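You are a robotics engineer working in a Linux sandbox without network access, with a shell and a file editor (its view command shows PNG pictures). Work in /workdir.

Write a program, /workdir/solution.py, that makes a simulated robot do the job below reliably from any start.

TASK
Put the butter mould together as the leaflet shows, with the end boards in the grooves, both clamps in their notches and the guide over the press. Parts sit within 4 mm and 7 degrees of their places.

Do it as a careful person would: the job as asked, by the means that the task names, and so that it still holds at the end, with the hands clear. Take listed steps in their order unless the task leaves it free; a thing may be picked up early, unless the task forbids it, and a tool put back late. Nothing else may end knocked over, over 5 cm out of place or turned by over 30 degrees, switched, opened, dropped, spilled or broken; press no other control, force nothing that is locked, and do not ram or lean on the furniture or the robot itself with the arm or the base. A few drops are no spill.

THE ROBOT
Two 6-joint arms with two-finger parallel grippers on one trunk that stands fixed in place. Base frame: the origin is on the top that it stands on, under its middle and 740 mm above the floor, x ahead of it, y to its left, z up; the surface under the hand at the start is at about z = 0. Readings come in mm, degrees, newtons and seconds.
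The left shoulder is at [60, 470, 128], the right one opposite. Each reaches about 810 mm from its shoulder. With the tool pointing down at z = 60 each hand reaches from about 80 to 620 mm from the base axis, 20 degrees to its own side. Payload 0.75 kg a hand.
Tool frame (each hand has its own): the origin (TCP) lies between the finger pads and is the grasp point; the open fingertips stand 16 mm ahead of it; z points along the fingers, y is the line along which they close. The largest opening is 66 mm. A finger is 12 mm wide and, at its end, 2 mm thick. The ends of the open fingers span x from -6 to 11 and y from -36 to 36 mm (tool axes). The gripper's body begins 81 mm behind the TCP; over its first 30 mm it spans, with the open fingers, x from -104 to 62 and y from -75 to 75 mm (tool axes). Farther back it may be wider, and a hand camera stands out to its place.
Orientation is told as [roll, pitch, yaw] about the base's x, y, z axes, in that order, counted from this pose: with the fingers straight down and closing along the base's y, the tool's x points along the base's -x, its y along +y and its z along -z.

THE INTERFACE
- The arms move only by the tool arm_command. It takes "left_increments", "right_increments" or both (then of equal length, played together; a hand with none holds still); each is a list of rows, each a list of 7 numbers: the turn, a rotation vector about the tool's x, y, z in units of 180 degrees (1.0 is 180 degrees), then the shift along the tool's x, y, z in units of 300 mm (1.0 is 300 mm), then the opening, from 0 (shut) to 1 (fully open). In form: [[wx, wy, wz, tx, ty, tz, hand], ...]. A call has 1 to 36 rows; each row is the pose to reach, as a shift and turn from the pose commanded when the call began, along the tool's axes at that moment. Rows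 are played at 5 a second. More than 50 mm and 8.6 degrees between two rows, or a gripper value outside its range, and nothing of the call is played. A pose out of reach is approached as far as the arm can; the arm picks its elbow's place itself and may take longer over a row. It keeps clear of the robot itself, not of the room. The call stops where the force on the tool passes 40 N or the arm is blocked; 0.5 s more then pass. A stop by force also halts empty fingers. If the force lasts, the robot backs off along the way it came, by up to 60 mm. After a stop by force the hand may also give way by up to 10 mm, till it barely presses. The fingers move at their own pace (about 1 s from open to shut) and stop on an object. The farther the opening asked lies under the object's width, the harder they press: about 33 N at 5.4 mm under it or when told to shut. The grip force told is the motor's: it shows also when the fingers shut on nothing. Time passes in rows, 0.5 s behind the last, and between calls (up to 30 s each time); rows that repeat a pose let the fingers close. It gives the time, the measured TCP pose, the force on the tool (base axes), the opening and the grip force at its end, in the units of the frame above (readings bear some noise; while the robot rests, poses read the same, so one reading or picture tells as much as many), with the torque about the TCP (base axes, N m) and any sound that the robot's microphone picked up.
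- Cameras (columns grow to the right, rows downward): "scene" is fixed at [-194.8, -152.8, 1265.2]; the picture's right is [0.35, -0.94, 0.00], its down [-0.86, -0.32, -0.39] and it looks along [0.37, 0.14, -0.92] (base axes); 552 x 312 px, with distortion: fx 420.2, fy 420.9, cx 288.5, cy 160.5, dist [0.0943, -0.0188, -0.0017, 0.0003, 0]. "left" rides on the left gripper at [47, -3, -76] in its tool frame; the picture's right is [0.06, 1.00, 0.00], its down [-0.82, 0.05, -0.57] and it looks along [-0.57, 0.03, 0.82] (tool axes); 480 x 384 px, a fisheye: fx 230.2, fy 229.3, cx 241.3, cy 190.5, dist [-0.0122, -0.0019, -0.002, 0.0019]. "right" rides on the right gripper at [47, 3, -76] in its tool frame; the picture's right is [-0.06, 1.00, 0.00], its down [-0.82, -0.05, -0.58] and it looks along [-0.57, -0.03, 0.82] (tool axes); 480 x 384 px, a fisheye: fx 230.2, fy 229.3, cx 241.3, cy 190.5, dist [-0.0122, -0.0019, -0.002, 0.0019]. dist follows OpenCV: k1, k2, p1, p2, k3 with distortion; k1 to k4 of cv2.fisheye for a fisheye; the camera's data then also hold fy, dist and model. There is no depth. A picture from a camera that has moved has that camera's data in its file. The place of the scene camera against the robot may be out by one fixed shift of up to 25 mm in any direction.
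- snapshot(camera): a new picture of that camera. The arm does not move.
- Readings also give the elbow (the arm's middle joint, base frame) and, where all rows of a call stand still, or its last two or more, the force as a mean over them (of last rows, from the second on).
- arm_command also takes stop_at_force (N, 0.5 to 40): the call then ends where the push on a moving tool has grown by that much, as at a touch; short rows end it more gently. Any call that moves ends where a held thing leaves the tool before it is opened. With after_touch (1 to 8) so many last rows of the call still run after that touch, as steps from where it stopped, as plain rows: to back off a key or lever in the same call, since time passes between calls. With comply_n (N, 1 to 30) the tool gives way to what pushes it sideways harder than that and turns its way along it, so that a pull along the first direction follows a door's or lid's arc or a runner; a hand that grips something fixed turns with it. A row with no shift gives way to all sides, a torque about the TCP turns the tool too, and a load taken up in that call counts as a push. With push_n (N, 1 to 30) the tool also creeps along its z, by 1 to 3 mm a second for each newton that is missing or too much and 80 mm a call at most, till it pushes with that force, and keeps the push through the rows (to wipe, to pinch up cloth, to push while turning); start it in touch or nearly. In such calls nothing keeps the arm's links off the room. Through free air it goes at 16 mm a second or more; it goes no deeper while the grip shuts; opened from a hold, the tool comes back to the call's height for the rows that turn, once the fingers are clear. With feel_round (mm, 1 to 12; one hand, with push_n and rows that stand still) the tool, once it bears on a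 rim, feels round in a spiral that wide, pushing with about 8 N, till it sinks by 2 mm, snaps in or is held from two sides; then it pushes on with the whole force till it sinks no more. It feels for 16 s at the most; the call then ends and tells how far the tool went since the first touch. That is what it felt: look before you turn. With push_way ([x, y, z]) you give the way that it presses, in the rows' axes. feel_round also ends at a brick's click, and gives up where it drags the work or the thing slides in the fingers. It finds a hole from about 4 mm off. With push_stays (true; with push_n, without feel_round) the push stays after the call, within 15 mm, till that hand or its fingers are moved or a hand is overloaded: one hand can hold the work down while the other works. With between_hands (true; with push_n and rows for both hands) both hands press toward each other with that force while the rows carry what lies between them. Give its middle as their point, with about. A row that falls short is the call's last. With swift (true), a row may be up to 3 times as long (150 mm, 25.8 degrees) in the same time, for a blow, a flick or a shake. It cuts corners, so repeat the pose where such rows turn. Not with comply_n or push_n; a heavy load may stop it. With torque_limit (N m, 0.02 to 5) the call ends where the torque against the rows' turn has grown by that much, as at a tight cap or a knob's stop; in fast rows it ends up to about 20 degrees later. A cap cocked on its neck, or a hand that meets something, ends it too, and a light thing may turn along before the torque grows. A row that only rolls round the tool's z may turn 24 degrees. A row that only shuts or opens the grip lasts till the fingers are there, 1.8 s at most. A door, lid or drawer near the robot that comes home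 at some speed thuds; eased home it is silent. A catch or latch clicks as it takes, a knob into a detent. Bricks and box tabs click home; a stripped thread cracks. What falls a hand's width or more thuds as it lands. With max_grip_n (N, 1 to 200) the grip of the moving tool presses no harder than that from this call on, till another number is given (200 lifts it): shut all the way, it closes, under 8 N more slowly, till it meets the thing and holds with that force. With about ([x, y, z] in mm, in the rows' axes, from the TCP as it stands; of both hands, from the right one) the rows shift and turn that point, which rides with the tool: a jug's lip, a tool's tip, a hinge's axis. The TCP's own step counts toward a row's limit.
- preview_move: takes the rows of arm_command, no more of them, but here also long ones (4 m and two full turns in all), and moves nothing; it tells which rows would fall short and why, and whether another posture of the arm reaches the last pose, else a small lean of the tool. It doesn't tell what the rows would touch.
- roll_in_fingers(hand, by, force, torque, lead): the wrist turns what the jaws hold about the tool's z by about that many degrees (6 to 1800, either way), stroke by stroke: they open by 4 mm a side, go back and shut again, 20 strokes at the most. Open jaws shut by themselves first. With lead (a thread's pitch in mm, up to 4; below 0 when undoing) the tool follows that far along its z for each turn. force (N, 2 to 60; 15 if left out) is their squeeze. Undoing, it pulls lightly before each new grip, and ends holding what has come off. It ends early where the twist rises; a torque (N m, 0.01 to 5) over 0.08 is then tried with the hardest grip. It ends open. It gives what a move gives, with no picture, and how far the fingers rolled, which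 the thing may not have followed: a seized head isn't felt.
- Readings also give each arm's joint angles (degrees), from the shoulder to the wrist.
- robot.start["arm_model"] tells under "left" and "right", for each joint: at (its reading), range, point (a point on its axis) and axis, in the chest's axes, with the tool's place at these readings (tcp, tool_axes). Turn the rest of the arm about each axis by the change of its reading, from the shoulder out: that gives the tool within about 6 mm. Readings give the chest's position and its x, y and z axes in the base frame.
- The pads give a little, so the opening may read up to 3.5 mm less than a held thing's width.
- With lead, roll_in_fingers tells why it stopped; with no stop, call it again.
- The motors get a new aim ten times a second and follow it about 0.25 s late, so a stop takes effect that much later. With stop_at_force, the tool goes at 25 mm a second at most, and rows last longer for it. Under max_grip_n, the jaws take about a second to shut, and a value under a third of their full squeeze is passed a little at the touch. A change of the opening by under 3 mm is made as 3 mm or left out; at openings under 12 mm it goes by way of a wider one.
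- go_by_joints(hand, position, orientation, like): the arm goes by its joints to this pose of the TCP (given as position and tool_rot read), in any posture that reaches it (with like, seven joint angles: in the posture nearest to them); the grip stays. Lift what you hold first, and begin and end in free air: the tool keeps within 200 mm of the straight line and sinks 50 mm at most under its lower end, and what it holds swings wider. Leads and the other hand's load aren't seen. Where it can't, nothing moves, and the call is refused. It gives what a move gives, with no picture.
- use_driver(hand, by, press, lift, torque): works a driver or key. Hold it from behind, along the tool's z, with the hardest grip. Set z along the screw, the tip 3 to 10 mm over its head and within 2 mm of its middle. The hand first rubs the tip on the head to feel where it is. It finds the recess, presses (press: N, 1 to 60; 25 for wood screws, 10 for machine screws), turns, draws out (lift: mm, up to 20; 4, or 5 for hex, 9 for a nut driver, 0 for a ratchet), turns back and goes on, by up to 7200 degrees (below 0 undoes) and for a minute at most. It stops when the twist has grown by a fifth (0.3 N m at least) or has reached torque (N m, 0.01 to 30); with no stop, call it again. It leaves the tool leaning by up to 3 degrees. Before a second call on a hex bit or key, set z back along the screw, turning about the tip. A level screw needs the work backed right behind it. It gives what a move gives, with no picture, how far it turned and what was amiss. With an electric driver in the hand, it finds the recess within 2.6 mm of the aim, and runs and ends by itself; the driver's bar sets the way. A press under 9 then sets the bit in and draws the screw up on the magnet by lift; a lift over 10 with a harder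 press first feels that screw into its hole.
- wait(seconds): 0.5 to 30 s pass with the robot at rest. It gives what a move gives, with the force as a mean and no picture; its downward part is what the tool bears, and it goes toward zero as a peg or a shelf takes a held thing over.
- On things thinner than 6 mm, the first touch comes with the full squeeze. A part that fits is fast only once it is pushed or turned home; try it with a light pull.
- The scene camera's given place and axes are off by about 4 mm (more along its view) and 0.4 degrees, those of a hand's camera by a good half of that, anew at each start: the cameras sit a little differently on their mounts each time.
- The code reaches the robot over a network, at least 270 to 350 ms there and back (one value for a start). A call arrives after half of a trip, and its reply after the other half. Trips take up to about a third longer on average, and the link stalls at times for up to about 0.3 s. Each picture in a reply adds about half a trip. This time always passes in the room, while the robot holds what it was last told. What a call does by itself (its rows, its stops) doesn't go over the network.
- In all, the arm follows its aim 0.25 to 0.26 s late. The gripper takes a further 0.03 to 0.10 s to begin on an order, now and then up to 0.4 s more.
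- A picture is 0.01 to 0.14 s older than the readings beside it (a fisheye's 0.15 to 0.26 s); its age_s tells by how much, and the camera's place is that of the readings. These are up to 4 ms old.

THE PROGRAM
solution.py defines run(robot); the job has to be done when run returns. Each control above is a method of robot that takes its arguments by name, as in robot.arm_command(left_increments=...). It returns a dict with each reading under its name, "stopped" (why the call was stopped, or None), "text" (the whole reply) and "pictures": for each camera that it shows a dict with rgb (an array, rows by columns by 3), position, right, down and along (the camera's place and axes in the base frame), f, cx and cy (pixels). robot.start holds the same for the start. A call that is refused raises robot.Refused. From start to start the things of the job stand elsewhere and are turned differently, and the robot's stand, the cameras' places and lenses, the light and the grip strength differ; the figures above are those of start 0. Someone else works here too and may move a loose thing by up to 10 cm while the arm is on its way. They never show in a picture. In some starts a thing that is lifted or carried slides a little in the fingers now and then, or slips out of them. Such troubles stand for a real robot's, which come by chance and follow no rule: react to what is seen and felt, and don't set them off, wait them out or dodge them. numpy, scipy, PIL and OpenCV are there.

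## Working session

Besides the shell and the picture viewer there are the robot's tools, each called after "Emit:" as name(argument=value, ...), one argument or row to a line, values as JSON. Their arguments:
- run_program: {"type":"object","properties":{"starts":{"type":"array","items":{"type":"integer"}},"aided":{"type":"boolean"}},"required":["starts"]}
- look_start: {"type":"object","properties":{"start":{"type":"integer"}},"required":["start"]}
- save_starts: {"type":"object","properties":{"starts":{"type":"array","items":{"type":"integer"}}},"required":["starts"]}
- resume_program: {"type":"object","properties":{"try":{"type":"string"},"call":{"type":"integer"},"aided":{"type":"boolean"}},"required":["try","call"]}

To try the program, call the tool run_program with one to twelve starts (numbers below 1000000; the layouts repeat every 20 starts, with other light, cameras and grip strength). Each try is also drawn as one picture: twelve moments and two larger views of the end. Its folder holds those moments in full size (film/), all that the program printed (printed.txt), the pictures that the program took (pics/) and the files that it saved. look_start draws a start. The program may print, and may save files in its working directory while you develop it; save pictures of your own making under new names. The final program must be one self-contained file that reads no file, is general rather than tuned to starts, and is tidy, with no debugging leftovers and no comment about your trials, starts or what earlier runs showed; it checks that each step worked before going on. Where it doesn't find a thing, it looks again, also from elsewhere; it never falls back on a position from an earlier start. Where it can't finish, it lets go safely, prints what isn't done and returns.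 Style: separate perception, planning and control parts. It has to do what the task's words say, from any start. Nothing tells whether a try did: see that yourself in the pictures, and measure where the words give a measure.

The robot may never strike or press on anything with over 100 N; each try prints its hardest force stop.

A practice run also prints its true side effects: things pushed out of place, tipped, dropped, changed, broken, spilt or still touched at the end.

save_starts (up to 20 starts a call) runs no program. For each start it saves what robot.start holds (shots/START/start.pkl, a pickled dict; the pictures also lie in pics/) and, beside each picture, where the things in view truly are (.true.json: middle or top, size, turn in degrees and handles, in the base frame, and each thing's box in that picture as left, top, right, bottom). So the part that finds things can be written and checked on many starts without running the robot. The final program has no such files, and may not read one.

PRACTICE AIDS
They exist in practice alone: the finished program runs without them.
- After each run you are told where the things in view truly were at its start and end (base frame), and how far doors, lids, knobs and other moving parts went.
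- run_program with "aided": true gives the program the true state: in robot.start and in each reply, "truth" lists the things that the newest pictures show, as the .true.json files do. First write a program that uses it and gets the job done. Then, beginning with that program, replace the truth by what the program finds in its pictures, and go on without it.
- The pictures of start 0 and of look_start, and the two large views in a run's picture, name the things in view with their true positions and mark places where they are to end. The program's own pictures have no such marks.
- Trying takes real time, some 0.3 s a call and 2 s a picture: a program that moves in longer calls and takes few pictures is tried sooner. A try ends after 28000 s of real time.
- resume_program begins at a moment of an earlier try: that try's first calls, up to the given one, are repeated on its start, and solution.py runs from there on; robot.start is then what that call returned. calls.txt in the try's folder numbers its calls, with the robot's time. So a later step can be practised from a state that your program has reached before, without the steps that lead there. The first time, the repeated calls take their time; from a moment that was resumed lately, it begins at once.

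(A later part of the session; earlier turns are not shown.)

```bash
cd /workdir; cat build.sh; wc -l src/*.py; cat src/p0_head.py src/p1_geom.py src/p2_parts.py
```

```text
#!/bin/bash
cd /workdir; cat src/p[0-9]_*.py > solution.py; [ "$1" = final ] || cat src/wrap.py >> solution.py; python3 -c "import ast;ast.parse(open('solution.py').read())"; wc -l solution.py
    20 src/an4.py
    63 src/bundle.py
    45 src/dev.py
    53 src/explore2.py
    46 src/explore3.py
    48 src/explore_lib.py
    19 src/fingerfit.py
    33 src/fit0.py
    27 src/joints.py
    30 src/kin0.py
    23 src/kinfit.py
    16 src/ortho.py
    16 src/p0_head.py
   222 src/p1_geom.py
   143 src/p2_parts.py
   319 src/p3_fit.py
   174 src/p4_belief.py
   282 src/p5_eyes.py
   135 src/p6_arm.py
   266 src/p7_plan.py
   293 src/p8_hands.py
   134 src/p9_job.py
    14 src/plot.py
    74 src/replay.py
    29 src/shapes0.py
    15 src/slips.py
     3 src/t1.py
    25 src/t_find.py
    26 src/t_plan.py
    28 src/viewer.py
    61 src/wrap.py
  2682 total
"""Assemble the butter mould: sides, end boards, clamps, press and guide, in the leaflet's order.

The program has four parts: geometry (frames, the arms, the shapes of the things), perception
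(fitting those shapes to pictures), control (moving the soft arms exactly) and planning (the job).
Lengths are in mm, angles in degrees unless a name says otherwise, poses are 4 x 4 matrices.
"""
import itertools
import math
from dataclasses import dataclass

import cv2
import numpy as np
from scipy.linalg import block_diag
from scipy.spatial import ConvexHull
from scipy.spatial.transform import Rotation


# ======================================================================================
# Geometry: frames
# ======================================================================================

def turn(axis, degrees):
    """Pose that turns about 'x', 'y' or 'z'."""
    first, second = {"x": (1, 2), "y": (2, 0), "z": (0, 1)}[axis]
    result = np.eye(4)
    result[first, first] = result[second, second] = math.cos(math.radians(degrees))
    result[second, first] = math.sin(math.radians(degrees))
    result[first, second] = -result[second, first]
    return result


def shift(x=0.0, y=0.0, z=0.0):
    return pose((x, y, z))


def pose(position=(0.0, 0.0, 0.0), rotation=None):
    result = np.eye(4)
    result[:3, 3] = position
    if rotation is not None:
        result[:3, :3] = rotation
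    return result


def inverse(frame):
    return pose(-frame[:3, :3].T @ frame[:3, 3], frame[:3, :3].T)


def apply(frame, points):
    return np.asarray(points, float) @ frame[:3, :3].T + frame[:3, 3]


def unit(vectors):
    return vectors / (np.linalg.norm(vectors, axis=-1, keepdims=True) + 1e-12)


def wrap(degrees, period=360.0):
    return (degrees + period / 2) % period - period / 2


def heading(frame):
    """Direction of the frame's x axis seen from above."""
    return float(np.degrees(np.arctan2(frame[1, 0], frame[0, 0])))


def lean(frame):
    """Angle between the frame's z axis and the vertical."""
    return float(np.degrees(np.arccos(np.clip(frame[2, 2], -1.0, 1.0))))


def motion(twist):
    """Pose that shifts by twist[:3] and turns by the rotation vector twist[3:] (radians)."""
    return pose(twist[:3], cv2.Rodrigues(np.array(twist[3:], float))[0])


def nudged(frame, twist, pivot=None):
    """The frame shifted by twist[:3] and turned by twist[3:] (radians) about a pivot."""
    pivot = frame[:3, 3] if pivot is None else pivot
    rotation = motion(twist)[:3, :3]
    return pose(pivot + twist[:3] + rotation @ (frame[:3, 3] - pivot), rotation @ frame[:3, :3])


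def twist_between(start, end):
    """The twist that nudges start into end."""
    rotation = Rotation.from_matrix(end[:3, :3] @ start[:3, :3].T).as_rotvec()
    return np.concatenate([end[:3, 3] - start[:3, 3], rotation])


def between(start, end, count):
    """Evenly spaced poses after start, up to end."""
    twist = twist_between(start, end)
    return [nudged(start, twist * k / count) for k in range(1, count + 1)]


def distance(start, end):
    """(mm, degrees) between two poses."""
    twist = twist_between(start, end)
    return float(np.linalg.norm(twist[:3])), float(np.degrees(np.linalg.norm(twist[3:])))


def spread(mm, degrees, frame=np.eye(4)):
    """Covariance of a twist from its standard deviations (one value, or three along a frame's axes)."""
    root = np.kron(np.eye(2), frame[:3, :3]) * np.concatenate([np.broadcast_to(mm, 3), np.radians(np.broadcast_to(degrees, 3))])
    return root @ root.T


# ======================================================================================
# Geometry: shapes made of convex pieces
# ======================================================================================

COLOURS = {"wood": (225, 180, 122), "pale": (225, 208, 160), "dark": (80, 45, 20),
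           "groove": (95, 45, 16), "slot": (125, 88, 45), "print": (160, 104, 42),
           "rack": (170, 125, 70), "felt": (52, 84, 66), "table": (196, 182, 168),
           "finger": (25, 25, 30), "unknown": (196, 182, 168)}
MATERIALS = list(COLOURS)


def box(x, y, z, material):
    return np.array([(a, b, c) for a in x for b in y for c in z], float), material


def prism(outline, axis, span, material):
    """A convex outline drawn out along an axis (0, 1 or 2)."""
    return np.array([np.insert(np.array(p, float), axis, s) for p in outline for s in span]), material


def round_piece(rings, material, facets=20):
    """A convex turned piece from (radius, height) pairs."""
    angles = np.arange(facets) * 2 * np.pi / facets
    return np.array([(r * np.cos(a), r * np.sin(a), z) for r, z in rings for a in angles]), material


def mirrored(pieces, axis):
    flip = np.where(np.arange(3) == axis, -1.0, 1.0)
    return pieces + [(corners * flip, material) for corners, material in pieces]


def placed(pieces, frame):
    return [(apply(frame, corners), material) for corners, material in pieces]


class Shape:
    """A union of convex pieces, with points along every edge that may show in a picture."""

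    def __init__(self, pieces, spacing=2.0):
        planes, edges = [], []
        for corners, _ in pieces:
            hull = ConvexHull(corners)
            planes.append(hull.equations[np.unique(hull.equations.round(4) + 0.0, axis=0, return_index=True)[1]])
            edges += self._edges(hull)
        counts = [len(p) for p in planes]
        self.planes = np.vstack(planes)
        self.first_plane = np.concatenate([[0], np.cumsum(counts)[:-1]])
        self.piece_of_plane = np.repeat(np.arange(len(pieces)), counts)
        self.material = np.array([MATERIALS.index(m) for _, m in pieces])
        self.corners = np.vstack([c for c, _ in pieces])
        self.low, self.high = self.corners.min(0), self.corners.max(0)
        self.middle = (self.low + self.high) / 2
        self._sample(edges, spacing)
        self.skin = self._skin(pieces)

    @staticmethod
    def _skin(pieces, spacing=8.0):
        """Points all over the pieces' faces, about one in each cube of that size, and their corners."""
        points = []
        for corners, _ in pieces:
            for triangle in corners[ConvexHull(corners).simplices]:
                count = int(np.ptp(triangle, axis=0).max() / spacing * 1.5) + 1
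                shares = [(i, j, count - i - j) for i in range(count + 1) for j in range(count + 1 - i)]
                points.append(np.array(shares) / count @ triangle)
        points = np.vstack(points)
        corners = np.vstack([c for c, _ in pieces])
        return np.vstack([points[np.unique(np.round(points / spacing), axis=0, return_index=True)[1]],
                          corners[ConvexHull(corners).vertices]])

    @staticmethod
    def _edges(hull):
        found = []
        for facet, neighbours in enumerate(hull.neighbors):
            for k, other in enumerate(neighbours):
                normals = hull.equations[[facet, other], :3]
                if other > facet and normals[0] @ normals[1] < 0.9999:
                    found.append((hull.points[np.delete(hull.simplices[facet], k)], normals))
        return found

    def _sample(self, edges, spacing):
        points, tangents, normals, numbers = [], [], [], []
        for number, ((start, end), pair) in enumerate(edges):
            count = int(round(np.linalg.norm(end - start) / spacing))
            for fraction in (np.arange(count) + 0.5) / max(count, 1):
                points.append(start + fraction * (end - start))
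                tangents.append(unit(end - start))
                normals.append(pair)
                numbers.append(number)
        points, tangents, normals = np.array(points), np.array(tangents), np.array(normals)
        across = np.cross(tangents, normals[:, 0])
        angles = (np.arange(12) + 0.5) * np.pi / 6
        ring = np.array([self._material_at(points + 0.4 * (np.cos(a) * normals[:, 0] + np.sin(a) * across))
                         for a in angles]).T
        solid = (ring >= 0).sum(1)
        mixed = ring.max(1) != np.where(ring >= 0, ring, 99).min(1)
        curved = np.einsum("ij,ij->i", normals[:, 0], normals[:, 1]) > 0.85
        keep = np.flatnonzero((solid < 12) & ((solid != 6) | mixed | curved))
        keep = keep[np.random.default_rng(0).permutation(len(keep))]
        self.points, self.tangents, self.normals = points[keep], tangents[keep], normals[keep]
        self.curved, self.edge, self.spacing = curved[keep], np.array(numbers)[keep], spacing

    def _material_at(self, points):
        inside = np.maximum.reduceat(points @ self.planes[:, :3].T + self.planes[:, 3], self.first_plane, axis=1) < 0
        last = inside.shape[1] - 1 - inside[:, ::-1].argmax(1)
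        return np.where(inside.any(1), self.material[last], -1)

    def gap(self, points, enough=30.0):
        """The least distance of the points (own frame) from the shape, below zero inside it."""
        points = points[((points > self.low - enough) & (points < self.high + enough)).all(1)]
        if not len(points):
            return enough
        outside = self.planes[:, :3] @ points.T + self.planes[:, 3:]
        return min(float(np.maximum.reduceat(outside, self.first_plane).min()), enough)

    def cast(self, origin, rays):
        """For rays from a point (own frame): distance to the first hit, its normal and material."""
        depth = np.full(len(rays), np.inf)
        normal, material = np.zeros((len(rays), 3)), np.zeros(len(rays), int)
        bounds = (np.array([self.low, self.high])[:, None] - origin) / np.where(rays == 0, 1e-12, rays)
        near = np.flatnonzero(np.maximum(bounds.min(0).max(1), 0) <= bounds.max(0).min(1))
        if len(near):
            slope = (self.planes[:, :3] @ rays[near].T).astype(np.float32)
            slope[slope == 0] = 1e-12
            reach = -(self.planes[:, :3] @ origin + self.planes[:, 3]).astype(np.float32)[:, None] / slope
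            entries = np.where(slope < 0, reach, -np.inf)
            enter = np.maximum.reduceat(entries, self.first_plane)
            leave = np.minimum.reduceat(np.where(slope > 0, reach, np.inf), self.first_plane)
            enter[(enter > leave) | (enter < 0)] = np.inf
            piece = enter.argmin(0)
            plane = np.where(self.piece_of_plane[:, None] == piece, entries, -np.inf).argmax(0)
            depth[near], normal[near], material[near] = enter.min(0), self.planes[plane, :3], self.material[piece]
        return depth, normal, material

# ======================================================================================
# Geometry: the mould's parts (origin under the middle, x along the length) and the mat
# ======================================================================================

MAT_HALF, MAT_TOP = np.array([155.0, 270.0]), 11.0
BASE_TOP, SLOT_FLOOR, SLOT_Y = 24.0, 15.0, 42.0
SIDE_TOP, NOTCH_FLOOR, GROOVE_X, NOTCH_X = 74.0, 66.0, 60.0, 77.0
CLAMP_LEG, GUIDE_LEG = 20.0, 12.0
FOOT = 1.5                                         # bevelled lower edges show this much higher

SIDE_RACKS = [shift(-55, 165, MAT_TOP) @ turn("z", 180), shift(-55, 240, MAT_TOP)]
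END_RACKS = [shift(-100, -170, MAT_TOP), shift(-100, -235, MAT_TOP)]


def mat_pieces():
    x, y = MAT_HALF
    pieces = [box((-x, x), (-y, y), (0, MAT_TOP - 1), "rack"),
              box((0.5 - x, x - 0.5), (0.5 - y, y - 0.5), (MAT_TOP - 1, MAT_TOP), "felt")]
    for rack in SIDE_RACKS:
        pieces += placed(mirrored([box((-50, 50), (7.5, 15.5), (0, 12), "rack")], 1), rack)
    for rack in END_RACKS:
        pieces += placed(mirrored([box((-25, 25), (5.5, 13.5), (0, 12), "rack")], 1), rack)
    return pieces


def base_pieces():
    end, inner, outer, lip = 90.6, SLOT_Y - 7.5, SLOT_Y + 7.5, BASE_TOP - 1.5
    length, deep, paint = (-end, end), (SLOT_FLOOR, lip), (BASE_TOP - 1, BASE_TOP + 0.02)
    pieces = [box((-108, 108), (-68, 68), (FOOT, SLOT_FLOOR), "wood"),
              prism([(side * y, z) for side in (-1, 1) for y, z in ((inner, SLOT_FLOOR), (inner, lip), (inner - 1.5, BASE_TOP))], 0, length, "wood")]
    pieces += mirrored([box((end, 108), (-68, 68), (SLOT_FLOOR, BASE_TOP), "wood")], 0)
    rim = prism([(outer, SLOT_FLOOR), (outer, lip), (outer + 1.5, BASE_TOP), (68, BASE_TOP), (68, SLOT_FLOOR)], 0, length, "wood")
    shadow = [box(length, (inner, outer), (SLOT_FLOOR - 1, SLOT_FLOOR + 0.02), "slot"),
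              box(length, (inner - 1, inner + 0.02), deep, "slot"), box(length, (outer - 0.02, outer + 1), deep, "slot")]
    shadow += mirrored([box((end - 0.02, end + 1), (inner, outer), (SLOT_FLOOR, BASE_TOP - 0.02), "slot")], 0)
    pieces += mirrored([rim, *shadow, box((-45, 45), (26, 27.3), paint, "print")], 1)
    pieces += mirrored([box((46, 47.3), (-25, 25), paint, "print")], 0)
    petal = [prism([(4, 0), (13, 3.4), (21.5, 0), (13, -3.4)], 2, paint, "print")]
    for angle in range(0, 360, 45):
        pieces += placed(petal, turn("z", angle))
    return pieces


def side_pieces():
    """The grooves are in the face toward +y."""
    thick, high = (-7, 7), (FOOT, SIDE_TOP)
    groove, notch = (GROOVE_X - 5.5, GROOVE_X + 5.5), (NOTCH_X - 7.5, NOTCH_X + 7.5)
    half = [box(groove, (-7, 2.5), high, "wood"), box(groove, (2, 2.52), (FOOT + 0.02, SIDE_TOP - 0.02), "groove"),
            box((groove[1], notch[0]), thick, high, "wood"), box(notch, thick, (FOOT, NOTCH_FLOOR), "wood"),
            box((notch[1], 90), thick, high, "wood")]
    return [box((-groove[0], groove[0]), thick, high, "wood")] + mirrored(half, 0)


def end_pieces():
    return [box((-39, 39), (-5, 5), (FOOT, 65), "pale")]


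def clamp_pieces():
    leg = prism([(49.5, CLAMP_LEG), (63, CLAMP_LEG), (63, 0), (52.5, 0), (49.5, 5)], 1, (-7, 7), "dark")
    return [box((-63, 63), (-7, 7), (CLAMP_LEG, 38), "dark")] + mirrored([leg], 0)


def press_pieces():
    return [box((-54, 54), (-34, 34), (FOOT, 12), "wood"), round_piece([(14, 12), (9.5, 22)], "wood"),
            round_piece([(9.5, 22), (9.5, 68)], "wood"),
            round_piece([(9.5, 66), (14, 72), (14, 94), (9, 99), (3, 100)], "wood")]


def guide_pieces():
    high, c, s = (GUIDE_LEG, 28), math.cos(math.radians(15)), math.sin(math.radians(15))
    sector = [prism([(15.5, 0), (24, 0), (24 * c, 24 * s), (15.5 * c, 15.5 * s)], 2, high, "pale")]
    ring = [piece for angle in range(0, 360, 15) for piece in placed(sector, turn("z", angle))]
    leg = prism([(50, GUIDE_LEG), (62, GUIDE_LEG), (62, 0), (53, 0), (50, 4)], 1, (-11, 11), "pale")
    return ring + mirrored([box((20, 62), (-11, 11), high, "pale"), leg], 0)


SHAPES = {"mat": Shape(mat_pieces(), 4.0), "base": Shape(base_pieces()), "side": Shape(side_pieces()),
          "end": Shape(end_pieces()), "clamp": Shape(clamp_pieces()), "press": Shape(press_pieces()),
          "guide": Shape(guide_pieces())}
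RACKS = Shape(mat_pieces()[2:], 50.0)
NAMES = ["mat", "base", "side 1", "side 2", "end 1", "end 2", "clamp 1", "clamp 2", "press", "guide"]


def kind_of(name):
    return name.split()[0]


# ======================================================================================
# Geometry: the arms (six joints, from the shoulder to the wrist) and their grippers
# ======================================================================================

SIDES = {"left": -1.0, "right": 1.0}
DOWN = turn("y", 180)                              # the tool's pose at zero roll, pitch and yaw
ELBOW_OFFSET, UPPER_ARM, FOREARM, HAND = 59.5, 300.0, 300.0, 199.8
FULL_OPENING, FINGERTIP = 66.0, 16.0
LENS = np.array([47.0, 0.0, -76.0])                # about where a hand's camera is in the tool's frame


def shoulder(side):
    return np.array([60.0, -470.0 * SIDES[side], 128.0])


def tool_pose(side, joints):
    sign, q = SIDES[side], joints
    return (pose(shoulder(side)) @ turn("z", sign * q[0]) @ turn("y", q[1]) @ shift(ELBOW_OFFSET, 0, UPPER_ARM)
            @ turn("y", q[2]) @ shift(z=FOREARM) @ turn("z", sign * q[3]) @ turn("y", q[4])
            @ turn("z", sign * q[5]) @ shift(z=HAND))


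def joint_angles(side, tool):
    """The joints for a tool pose, elbow up; out of reach they give the stretched arm."""
    sign, upper = SIDES[side], math.hypot(ELBOW_OFFSET, UPPER_ARM)
    wrist = tool[:3, 3] - HAND * tool[:3, 2] - shoulder(side)
    swing = math.degrees(math.atan2(wrist[1], wrist[0]))
    bend = math.acos(max(-1.0, min(1.0, (wrist @ wrist - upper ** 2 - FOREARM ** 2) / (2 * upper * FOREARM))))
    offset = math.atan2(ELBOW_OFFSET, UPPER_ARM)
    raised = (math.atan2(math.hypot(wrist[0], wrist[1]), wrist[2]) - offset
              - math.atan2(FOREARM * math.sin(bend), upper + FOREARM * math.cos(bend)))
    rest = (turn("z", swing) @ turn("y", math.degrees(raised + bend + offset)))[:3, :3].T @ tool[:3, :3]
    return np.degrees([sign * math.radians(swing), raised, bend + offset, sign * math.atan2(rest[1, 2], rest[0, 2]),
                       math.acos(max(-1.0, min(1.0, rest[2, 2]))), sign * math.atan2(rest[2, 1], -rest[2, 0])])


def slack(joints):
    """How far the joints are from the limits that the program keeps to; below zero beyond them."""
    low, high = np.array([-40, -80, 20, -130, 12, -170]), np.array([110, 68, 150, 130, 123, 170])
    return float(min((joints - low).min(), (high - joints).min()))


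FINGER_PIECES = [(np.array([(x, y, FINGERTIP) for x in (-1, 8.5) for y in (-0.4, 1.6)]
                           + [(x, y, -46) for x in (-22.8, 22.5) for y in (5.5, 22.5)]), "finger"),
                 box((-27, 28), (5.5, 24), (-81, -46), "finger")]
SHAPES["fingers"] = Shape(mirrored(placed(FINGER_PIECES[:1], shift(y=FULL_OPENING / 2)), 1), 1.0)
FINGER = Shape(FINGER_PIECES, 20.0)
PALM = Shape([box((-64, 64), (-77, 77), (-150, -81), "dark"), box((-120, -64), (-30, 30), (-150, -81), "dark")], 50.0)


def finger_points(opening, points=FINGER.skin):
    """Points of both fingers in the tool's frame."""
    one = points + (0, opening / 2, 0)
    return one, one * (1, -1, 1)
```

```bash
cd /workdir; cat src/p3_fit.py src/p4_belief.py
```

```text
# ======================================================================================
# Perception: cameras and the fit of shapes to the edges in a picture
# ======================================================================================

GAMMA = 2.2
WORK_AREA = np.array([(70.0, -470.0), (600.0, 470.0)])
UNKNOWN = MATERIALS.index("unknown")


def tones(rgb):
    """Log brightness and two log colour ratios: their steps don't depend on the light."""
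    log = np.log(np.maximum(np.asarray(rgb, np.float32), 0) + 8.0)
    return np.stack([log @ np.float32([0.35, 0.5, 0.15]), log[..., 0] - log[..., 1], log[..., 1] - log[..., 2]], -1)


PALETTE = tones(list(COLOURS.values()))


class Camera:
    """A picture with its lens and the pose that it is believed to have been taken from."""

    def __init__(self, name, picture):
        self.name = name
        self.light = cv2.GaussianBlur((np.asarray(picture["rgb"], np.float32) / 255) ** GAMMA, (0, 0), 0.6)
        self.rgb = 255 * self.light ** (1 / GAMMA)
        self.focal = np.array([picture["f"], picture.get("fy", picture["f"])], float)
        self.centre = np.array([picture["cx"], picture["cy"]], float)
        self.lens = np.array(picture.get("dist", np.zeros(5)), float)
        self.fisheye = picture.get("model") == "fisheye"
        axes = np.array([picture["right"], picture["down"], picture["along"]], float).T
        self.told = pose(picture["position"], Rotation.from_matrix(axes).as_matrix())
        self.frame = self.told.copy()
        self.field = np.zeros(self.rgb.shape[:2], np.uint8)
        self.field[2:-2, 2:-2] = 1
        if self.fisheye:
            rows, columns = np.indices(self.field.shape)
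            self.field[(np.hypot(columns - self.centre[0], rows - self.centre[1]) > 1.05 * self.focal[0])
                       | (rows > self.centre[1] + 0.6 * self.focal[1])] = 0
        self.usable = self.field.copy()            # the part of the field that no finger covers
        self.jaws = (np.eye(4), 0.0)               # the camera's pose in the tool's frame, and the opening

    def hide(self, points, margin):
        """Leave out what a convex thing covers, and some pixels round it."""
        hull = cv2.convexHull(np.rint(self.project(points)).astype(np.int32))
        cv2.fillConvexPoly(self.usable, hull, 0)
        cv2.polylines(self.usable, [hull], True, 0, 2 * margin)

    def between_fingers(self, points):
        """Which of the points lie between the fingers' faces, where the camera always sees them."""
        lens, opening = self.jaws
        return np.abs(apply(lens @ inverse(self.frame), points)[:, 1]) < opening / 2 + 1.6

    def rays(self, pixels):
        """Directions in the room that pixels look along."""
        angles = np.linspace(0.0, 1.45 if self.fisheye else 0.9, 60)
        fan = apply(self.frame, 100 * np.stack([np.sin(angles), 0 * angles, np.cos(angles)], 1))
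        offsets = (pixels - self.centre) / self.focal
        angle = np.interp(np.linalg.norm(offsets, axis=1), (self.project(fan)[:, 0] - self.centre[0]) / self.focal[0], angles)
        return np.hstack([unit(offsets) * np.sin(angle)[:, None], np.cos(angle)[:, None]]) @ self.frame[:3, :3].T

    def project(self, points):
        local = apply(inverse(self.frame), points)
        k = self.lens
        if self.fisheye:
            radius = np.hypot(local[..., 0], local[..., 1]) + 1e-9
            angle = np.minimum(np.arctan2(radius, local[..., 2]), 1.6)
            bent = angle * np.polyval([k[3], k[2], k[1], k[0], 1.0], angle ** 2)
            return self.centre + self.focal * local[..., :2] * (bent / radius)[..., None]
        x, y = np.moveaxis(np.clip(local[..., :2] / np.maximum(local[..., 2:], 1.0), -1.5, 1.5), -1, 0)
        square = x * x + y * y
        gain = np.polyval([k[4], k[1], k[0], 1.0], square)
        return self.centre + self.focal * np.stack([x * gain + 2 * k[2] * x * y + k[3] * (square + 2 * x * x),
                                                    y * gain + k[2] * (square + 2 * y * y) + 2 * k[3] * x * y], -1)

    def sample(self, pixels, image=None):
        """The amount of light (or an image's values) at pixels (rows by columns by 2)."""
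        return cv2.remap(self.light if image is None else image, pixels.astype(np.float32), None,
                         cv2.INTER_LINEAR if image is None else cv2.INTER_NEAREST)


class Body:
    """One of the things, somewhere in the room."""

    def __init__(self, name, frame):
        self.name, self.kind, self.frame = name, kind_of(name), frame
        self.shape = SHAPES[self.kind]

    @property
    def middle(self):
        return apply(self.frame, self.shape.middle)


def cast(bodies, origin, rays):
    """Distance, normal and material of what each ray meets first; the table lies behind it all."""
    depth = np.where(rays[:, 2] < -1e-6, -(origin[2] + 1.0) / np.minimum(rays[:, 2], -1e-6), 1e5)
    spots = (origin + depth[:, None] * rays)[:, :2]
    known = ((spots > WORK_AREA[0]) & (spots < WORK_AREA[1])).all(1)
    normals, material = np.tile((0.0, 0.0, 1.0), (len(rays), 1)), np.where(known, MATERIALS.index("table"), UNKNOWN)
    for body in bodies:
        rotation = body.frame[:3, :3]
        hit, normal, stuff = body.shape.cast(apply(inverse(body.frame), origin), rays @ rotation)
        nearer = hit < depth
        depth[nearer], normals[nearer], material[nearer] = hit[nearer], normal[nearer] @ rotation.T, stuff[nearer]
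    return depth, normals, material


class Outline:
    """The edge points of one body that should show in a picture, and the edges found beside them."""

    STEP = 0.5                                     # pixels between the samples across an edge
    READING = 25.0                                 # pixels of an edge that are worth one reading
    LEAST_WORTH = 1 / 12                           # neighbouring edge points share their errors
    CLUTTER = 0.25                                 # how well a point matches by chance
    CHANCE = np.array([0.30, 0.09, 0.13])          # how far a tone step may differ from the model's
    SHADOW = np.array([1.0, -0.15, -0.3])          # wood gets richer in colour as it gets darker

    def __init__(self, camera, body, scene, limit=420, held=False):
        self.body, self.field = body, camera.field if held else camera.usable
        index = self._visible(camera, scene, limit, held)
        self._expect(camera, scene, index)
        self.count = len(self.points)

    def _visible(self, camera, scene, limit, held):
        """The numbers of the shape's edge points that the camera sees."""
        shape, frame, eye = self.body.shape, self.body.frame, camera.frame[:3, 3]
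        facing = np.einsum("ijk,ik->ij", shape.normals, apply(inverse(frame), eye) - shape.points) > 0
        index = np.flatnonzero(facing.any(1) & ~(shape.curved & facing.all(1)))
        points = apply(frame, shape.points[index])
        pixels = camera.project(points)[None]
        keep = camera.sample(pixels, camera.usable)[0] > 0
        if held:
            keep |= camera.between_fingers(points) & (camera.sample(pixels, camera.field)[0] > 0)
        index, points = index[keep][:3 * limit], points[keep][:3 * limit]
        return index[cast(scene, eye, unit(points - eye))[0] > np.linalg.norm(points - eye, axis=1) - 0.6][:limit]

    def _expect(self, camera, scene, index):
        """Keep the points at which the tone should change; note by how much, and how surely."""
        shape, frame, eye = self.body.shape, self.body.frame, camera.frame[:3, 3]
        points, tangents = apply(frame, shape.points[index]), shape.tangents[index] @ frame[:3, :3].T
        ranges = np.linalg.norm(points - eye, axis=1)
        sideways = np.cross(unit(points - eye), tangents)
        pixel = unit(sideways) * (ranges / camera.focal[0])[:, None]
        rays = unit(points + np.array([-1.8, -0.1, 0.1, 1.8])[:, None, None] * pixel - eye)
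        depth, normals, material = (each.reshape(4, len(points), *each.shape[1:]) for each in cast(scene, eye, rays.reshape(-1, 3)))
        spots = depth[..., None] * rays
        own, whole = (self._step(spots[pair], normals[pair], material[pair]) for pair in ([1, 2], [0, 3]))
        size, pixels = np.linalg.norm(whole / self.CHANCE, axis=1), camera.project(points)
        beside_finger = camera.sample(pixels[None], camera.usable)[0] == 0 if len(points) else np.zeros(0, bool)
        vague = (material[1:3] == UNKNOWN).any(0) | (beside_finger & (np.abs(depth[1] - depth[2]) > 5))
        keep = vague | ((size > 0.5) & (np.einsum("ij,ij->i", own, whole / self.CHANCE ** 2) > 0.5 * size ** 2))
        keep &= np.linalg.norm(sideways, axis=1) > 0.25
        span = spots[3] - spots[0]
        hollow = (np.einsum("ij,ij->i", span, normals[0]) > 0.05) & (np.einsum("ij,ij->i", span, normals[3]) < -0.05)
        hollow &= np.linalg.norm(span, axis=1) < 12 * np.linalg.norm(pixel, axis=1) + 2
        self.info = dict(index=index[keep], size=size[keep], hollow=hollow[keep], material=material[[0, 3]][:, keep], normals=normals[[0, 3]][:, keep], spots=spots[[0, 3]][:, keep] + eye, ranges=ranges[keep], own=(np.abs(depth[1:3] - ranges).min(0))[keep])
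        self.points, self.pixels, self.step, self.vague = points[keep], pixels[keep], whole[keep], vague[keep]
        self.stray = np.where(vague, 0.2, np.where(hollow, 0.5, np.clip(0.3 / np.maximum(size, 0.1), 0.04, 0.5)))[keep]
        along = (camera.project(self.points + 0.1 * tangents[keep]) - self.pixels) / 0.1
        edge, pitch = shape.edge[index[keep]], np.linalg.norm(along, axis=1) * shape.spacing / self.READING
        self.worth = np.maximum(np.minimum(pitch, np.sqrt(pitch / np.bincount(edge)[edge])), self.LEAST_WORTH)
        self.along = unit(along)
        self.across = self.along[:, ::-1] * [1.0, -1.0]
        side = camera.project(self.points + pixel[keep]) - self.pixels
        self.across *= np.sign(np.einsum("ij,ij->i", self.across, side))[:, None]
        moved = camera.project(self.points + 0.1 * np.eye(3)[:, None]) - self.pixels
        self.gain = np.einsum("kij,ij->ik", moved, self.across) / 0.1

    def _step(self, spots, normals, material):
        """The step in tone between two surfaces: steep ones and those that lie deeper are darker."""
        light = np.log(0.74 + 0.26 * normals[..., 2]) - 0.22 * np.minimum((spots[..., 2].max(0) - spots[..., 2]) / 15, 1.0)
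        tone = PALETTE[material] + light[..., None] * self.SHADOW
        return tone[1] - tone[0]

    def search(self, camera, reach):
        """Offsets and weights of the best edges across each point."""
        pad = 4
        half = int(reach / self.STEP) + pad
        offsets = np.arange(-half, half + 1) * self.STEP
        line = self.pixels[:, None] + offsets[None, :, None] * self.across[:, None]
        profile = np.mean([camera.sample(line + k * self.along[:, None]) for k in (-1.2, 0.0, 1.2)], axis=0)
        slope = np.linalg.norm(profile[:, 2:] - profile[:, :-2], axis=2)
        before, here, after = slope[:, pad - 2:-pad], slope[:, pad - 1:-pad + 1], slope[:, pad:-pad + 2]
        tone = tones(255 * profile ** (1 / GAMMA))
        seen = tone[:, 2 * pad:] - tone[:, :-2 * pad]
        model = self.step[:, None]
        scale = np.clip((seen * model / self.CHANCE ** 2).sum(2) / (((model / self.CHANCE) ** 2).sum(2) + 1e-9), 0.45, 1.5)
        misfit = (((seen - scale[..., None] * model) / self.CHANCE) ** 2).sum(2)
        size = ((seen / self.CHANCE) ** 2).sum(2)
        weight = np.where(self.vague[:, None], 0.6 * size / (size + 1.0),
                          np.exp(-0.5 * misfit / (1.0 + 0.08 * size)) * size / (size + 0.35))
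        weight *= here / (here + 0.03 * profile[:, pad:-pad].mean(2) + 0.002)
        weight *= (here >= before) & (here > after) & (camera.sample(line[:, pad:-pad], self.field) > 0)
        exact = offsets[pad:-pad] + self.STEP * 0.5 * (after - before) / np.maximum(2 * here - before - after, 1e-6)
        best = np.argsort(-weight, axis=1)[:, :max(3, int(reach / 3))]
        self.weights = np.take_along_axis(weight, best, 1)
        self.offsets = np.where(self.weights > 0, np.take_along_axis(exact, best, 1), 0.0)

    def jacobian(self, pivot):
        """Pixels across each edge for a twist of the body about a pivot."""
        return np.hstack([self.gain, np.cross(self.points - pivot, self.gain)])

    def match(self, width=1.0):
        """How well each point lies on an edge of the right kind, from 0 to 1."""
        near = self.weights * np.exp(-0.5 * (self.offsets / width) ** 2)
        return np.minimum(near.max(1) / 0.3, 1.0)


class Fit:
    """Moves a camera and some bodies, within their joint covariance, till their edges fit the picture.

    The state is the camera's twist about a pivot, then each body's twist about its middle. Held bodies
    ride with the camera. Afterwards quality tells for each body what share of its edge points was
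    found, and shown how many of them there are.
    """

    def __init__(self, camera, pivot, bodies, prior, scene, held=()):
        self.camera, self.pivot, self.bodies, self.scene, self.held = camera, pivot, bodies, scene, held
        self.information, self.covariance, self.state = np.linalg.inv(prior), prior, np.zeros(len(prior))
        self.starts = [camera.frame] + [body.frame for body in bodies]
        self.grips = [inverse(camera.frame) @ body.frame for body in held]
        self.random = np.random.default_rng(1)
        if self._linearise():
            swing = np.sqrt(np.einsum("ij,jk,ik->i", self.jacobian, prior, self.jacobian))
            self._run(float(np.clip(3.0 * np.percentile(swing, 85), 3.0, 60.0)))
        else:
            self._seek(3.0)
        self.shown = {o.body.name: o.count for o in self.outlines}
        self.trust = {o.body.name: -np.log(o.stray) @ o.worth for o in self.outlines}
        self.found = {o.body.name: -np.log(o.stray) @ (o.worth * o.match()) if o.count else 0.0 for o in self.outlines}
        self.merit = self._score(np.zeros(len(prior)), 0.8) if len(self.jacobian) else 0.0

    def quality(self, *names):
        """The share of these bodies' edge points that were found, the plain ones counting more."""
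        return sum(self.found[name] for name in names) / (sum(self.trust[name] for name in names) + 1e-6)

    def _run(self, reach):
        reaches = [reach / 2.3 ** k for k in range(4) if reach / 2.3 ** k > 4.0] + [3.0, 3.0]
        for reach in reaches:
            self._seek(reach)
            step = self._search(reach) if reach > 4 else np.zeros(len(self.state))
            self._set(self.state + self._refine(step, (1.5, 1.0, 0.7) if reach > 4 else (1.0, 0.7, 0.5, 0.5)))
            if not self._linearise():
                break
        self._seek(3.0)

    def _set(self, state):
        self.state = state
        self.camera.frame = nudged(self.starts[0], state[:6], self.pivot)
        carried = self.camera.frame @ inverse(self.starts[0])
        for body, grip in zip(self.held, self.grips):
            body.frame = self.camera.frame @ grip
        for k, body in enumerate(self.bodies, 1):
            body.frame = nudged(self.starts[k], state[6 * k:6 * k + 6], apply(self.starts[k], body.shape.middle))
            if body in self.held:
                body.frame = carried @ body.frame

    def _linearise(self):
        self.outlines = [Outline(self.camera, body, self.scene, held=body in self.held) for body in self.bodies]
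        blocks = []
        for k, outline in enumerate(self.outlines, 1):
            block = np.zeros((outline.count, len(self.state)))
            if outline.count:
                block[:, 6 * k:6 * k + 6] = outline.jacobian(outline.body.middle)
                if outline.body not in self.held:
                    block[:, :6] = -outline.jacobian(self.pivot + self.state[:3])
            blocks.append(block)
        self.jacobian = np.vstack(blocks)
        return len(self.jacobian) >= 12

    def _seek(self, reach):
        seen = [outline for outline in self.outlines if outline.count]
        for outline in seen:
            outline.search(self.camera, reach)
        if seen:
            self.offsets, self.stray = np.vstack([o.offsets for o in seen]), np.concatenate([o.stray for o in seen])
            self.worth = np.concatenate([o.worth for o in seen])
            self.weights = np.vstack([o.weights for o in seen]) * (1 - self.stray[:, None]) / Outline.CLUTTER

    def _near(self, step, width):
        misses = self.offsets - (self.jacobian @ step)[:, None]
        return misses, self.weights * np.exp(-0.5 * (misses / width) ** 2)

    def _score(self, step, width):
        state = self.state + step
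        return self.worth @ np.log(self._near(step, width)[1].max(1) + self.stray) - 0.5 * state @ self.information @ state

    def _refine(self, step, widths):
        for width in widths:
            misses, near = self._near(step, width)
            share = near * (self.worth / (near.sum(1) + self.stray) / (0.45 * width) ** 2)[:, None]
            normal = (self.jacobian.T * share.sum(1)) @ self.jacobian + self.information
            pull = self.jacobian.T @ (share * misses).sum(1) - self.information @ (self.state + step)
            step = step + np.linalg.solve(normal, pull)
        self.covariance = np.linalg.inv(normal)
        return step

    def _search(self, reach, draws=500, tries=6):
        """The best of many random steps, each drawn onto the nearest edges."""
        rows = self.random.permutation(len(self.jacobian))[:400]
        width = max(1.5, reach / 8)
        grid = np.arange(-int(reach) - 3, int(reach) + 4)
        near = self.weights[rows, :, None] * np.exp(-0.5 * ((self.offsets[rows, :, None] - grid) / width) ** 2)
        table = np.log1p(near.max(1) / self.stray[rows, None]) * self.worth[rows, None]
        table[:, [0, -1]] = 0.0
        limited = np.linalg.inv(self.information + self.jacobian.T @ self.jacobian / len(self.jacobian) * 4 / reach ** 2)
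        root = np.linalg.cholesky(limited)
        steps = np.zeros((1, len(self.state)))
        for size in (1.0, 0.5, 0.25):
            parents = steps[np.arange(draws) % len(steps)]
            steps = np.vstack([steps, parents + size * self.random.standard_normal(parents.shape) @ root.T])
            columns = np.clip(np.rint(steps @ self.jacobian[rows].T).astype(int) - grid[0], 0, len(grid) - 1)
            steps = steps[np.argsort(-table[np.arange(len(rows)), columns].sum(1))[:25]]
        starts = [np.zeros(len(self.state))] + list(steps[::4][:tries])
        ends = [self._refine(step, (1.5 * width, width, width, 1.5, 1.0)) for step in starts]
        return max(ends, key=lambda step: self._score(step, 1.0))



# ======================================================================================
# Perception: what is believed about the things and about the errors of the arms and cameras
# ======================================================================================

class FixedMount:
    """The scene camera: its true pose is the told one, nudged by an unknown twist."""

    def __init__(self):
        self.doubt, self.errors = spread(11.0, 0.4), np.zeros(6)

    def camera(self, told, errors):
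        return nudged(told, errors)

    def pivot(self, told):
        return told[:3, 3] + self.errors[:3]


class HandMount:
    """An arm with its camera: how their true poses follow from the joint readings.

    The errors are the joints' offsets and three twists: of the shoulder, of the hand on the wrist,
    and a small remainder at the tool, which holds only near the posture where it was seen.
    """

    SHOULDER, WRIST, REMAINDER = slice(6, 12), slice(12, 18), slice(18, 24)
    REMAINDER_DOUBT = spread(0.6, 0.15)

    def __init__(self, side, told_lens, lens):
        self.side, self.errors = side, np.zeros(24)
        self.told_lens, self.lens = told_lens, lens    # the camera's pose in the tool's frame
        self.doubt = block_diag(np.diag(np.radians([1.3, 1.0, 1.0, 2.8, 2.2, 3.8]) ** 2),
                                spread(3.0, 0.35), spread(1.2, 0.25), self.REMAINDER_DOUBT)

    def _ends(self, errors):
        return (nudged(np.eye(4), errors[self.SHOULDER], shoulder(self.side)),
                motion(errors[self.WRIST] + errors[self.REMAINDER]))

    def tool(self, joints, errors=None):
        errors = self.errors if errors is None else errors
        first, last = self._ends(errors)
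        return first @ tool_pose(self.side, joints + np.degrees(errors[:6])) @ last

    def joints(self, tool):
        """The readings at which the tool truly has this pose."""
        first, last = self._ends(self.errors)
        return joint_angles(self.side, inverse(first) @ tool @ inverse(last)) - np.degrees(self.errors[:6])

    def joints_of(self, told):
        return joint_angles(self.side, told @ inverse(self.told_lens))

    def camera(self, told, errors):
        return self.tool(self.joints_of(told), errors) @ self.lens

    def pivot(self, told):
        return self.tool(self.joints_of(told))[:3, 3]


class Belief:
    """Places of the things and errors of the mounts, under one covariance (a Kalman filter)."""

    def __init__(self, mounts):
        self.mounts, self.bodies = mounts, {}
        self.held = {}                             # for a hand: (name, pose in its camera's frame)
        blocks = {**{name: mount.doubt for name, mount in mounts.items()}, **{name: np.eye(6) for name in NAMES}}
        self.doubt = block_diag(*blocks.values())
        ends = np.cumsum([len(block) for block in blocks.values()])
        self.rows = {name: np.arange(end - len(block), end) for (name, block), end in zip(blocks.items(), ends)}

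    def __getitem__(self, name):
        return self.bodies[name]

    def others(self, *names):
        return [body for name, body in self.bodies.items() if name not in names]

    def save(self):
        return ({name: body.frame for name, body in self.bodies.items()},
                {name: mount.errors for name, mount in self.mounts.items()}, dict(self.held), self.doubt.copy())

    def restore(self, saved):
        frames, errors, held, doubt = saved
        self.held = dict(held)
        self.bodies, self.doubt = {name: Body(name, frame) for name, frame in frames.items()}, doubt.copy()
        for name, mount in self.mounts.items():
            mount.errors = errors[name]

    def put(self, name, frame, doubt):
        """Begin anew with a thing's place."""
        rows = self.rows[name]
        self.bodies[name] = Body(name, frame)
        self.doubt[rows], self.doubt[:, rows] = 0.0, 0.0
        self.doubt[np.ix_(rows, rows)] = doubt

    def _lever(self, name, carrier):
        """The twist of a thing for a twist of another one that carries it."""
        link = np.eye(6)
        link[:3, 3:] = np.cross(np.eye(3), self[name].middle - self[carrier].middle).T
        return link

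    def attach(self, name, frame, carrier, doubt):
        """Begin anew with the place of a thing that sits in another one."""
        self.put(name, frame, np.zeros((6, 6)))
        link = np.eye(len(self.doubt))
        link[np.ix_(self.rows[name], self.rows[carrier])] = self._lever(name, carrier)
        self.doubt = link @ self.doubt @ link.T
        self.loosen([name], doubt)

    def loosen(self, names, doubt):
        """Allow that these things have moved together, by a twist about the first one's middle."""
        link = np.zeros((len(self.doubt), 6))
        for name in names:
            link[self.rows[name]] = self._lever(name, names[0])
        self.doubt += link @ doubt @ link.T

    def fade(self, side, kept):
        """Keep only a share of what is known about an arm's local remainder."""
        mount, scale = self.mounts[side], np.ones(len(self.doubt))
        rows = self.rows[side][mount.REMAINDER]
        scale[rows] = kept
        mount.errors = mount.errors * scale[self.rows[side]]
        self.doubt *= np.outer(scale, scale)
        self.doubt[np.ix_(rows, rows)] += (1 - kept ** 2) * mount.REMAINDER_DOUBT

    def unsettle(self, side, doubt):
        """Allow that an arm is farther from its believed pose than was thought."""
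        rows = self.rows[side][self.mounts[side].REMAINDER]
        self.doubt[np.ix_(rows, rows)] += doubt

    def aim(self, camera):
        """Give the camera, and what its hand holds, the believed pose."""
        mount = self.mounts[camera.name]
        camera.frame = mount.camera(camera.told, mount.errors)
        if camera.name in self.held:
            name, grip = self.held[camera.name]
            rows, axes = self.rows[name], np.kron(np.eye(2), (camera.frame @ grip @ inverse(self[name].frame))[:3, :3])
            self.doubt[rows] = axes @ self.doubt[rows]
            self.doubt[:, rows] = self.doubt[:, rows] @ axes.T
            self[name].frame = camera.frame @ grip

    def observe(self, camera, names):
        """Take in what a picture's edges tell about these things and the camera. Returns the fit."""
        mount, bodies = self.mounts[camera.name], [self[name] for name in names]
        self.aim(camera)
        start, pivot = camera.frame, mount.pivot(camera.told)
        link = np.zeros((6 + 6 * len(names), len(self.doubt)))
        for row, step in zip(self.rows[camera.name], 1e-4 * np.eye(len(mount.errors))):
            change = mount.camera(camera.told, mount.errors + step) @ inverse(start)
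            link[:6, row] = 1e4 * np.concatenate([apply(change, pivot) - pivot, twist_between(np.eye(4), change)[3:]])
        for k, name in enumerate(names, 1):
            link[6 * k:6 * k + 6, self.rows[name]] = np.eye(6)
        prior = link @ self.doubt @ link.T + block_diag(*[spread(0.02, 0.005)] * (1 + len(names)))
        held = [self[self.held[camera.name][0]]] if camera.name in self.held else []
        fit = Fit(camera, pivot, bodies, prior, self.others(), held)
        for body in held:
            self.held[camera.name] = (body.name, inverse(camera.frame) @ body.frame)
        gain = self.doubt @ link.T @ np.linalg.inv(prior)
        self.doubt -= gain @ (prior - fit.covariance) @ gain.T
        self.doubt = (self.doubt + self.doubt.T) / 2
        change = gain @ fit.state
        for body in self.others(*names):
            body.frame = nudged(body.frame, change[self.rows[body.name]], body.middle)
        for name, each in self.mounts.items():
            each.errors = each.errors + change[self.rows[name]]
        self._absorb(mount, camera, link[:6, self.rows[camera.name]], pivot)
        return fit

    @staticmethod
    def _absorb(mount, camera, link, pivot):
        """Large changes aren't quite linear: adjust the errors till they give the fitted camera pose."""
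        for _ in range(2):
            rest = camera.frame @ inverse(mount.camera(camera.told, mount.errors))
            twist = np.concatenate([apply(rest, pivot) - pivot, twist_between(np.eye(4), rest)[3:]])
            mount.errors = mount.errors + mount.doubt @ link.T @ np.linalg.solve(link @ mount.doubt @ link.T, twist)
```

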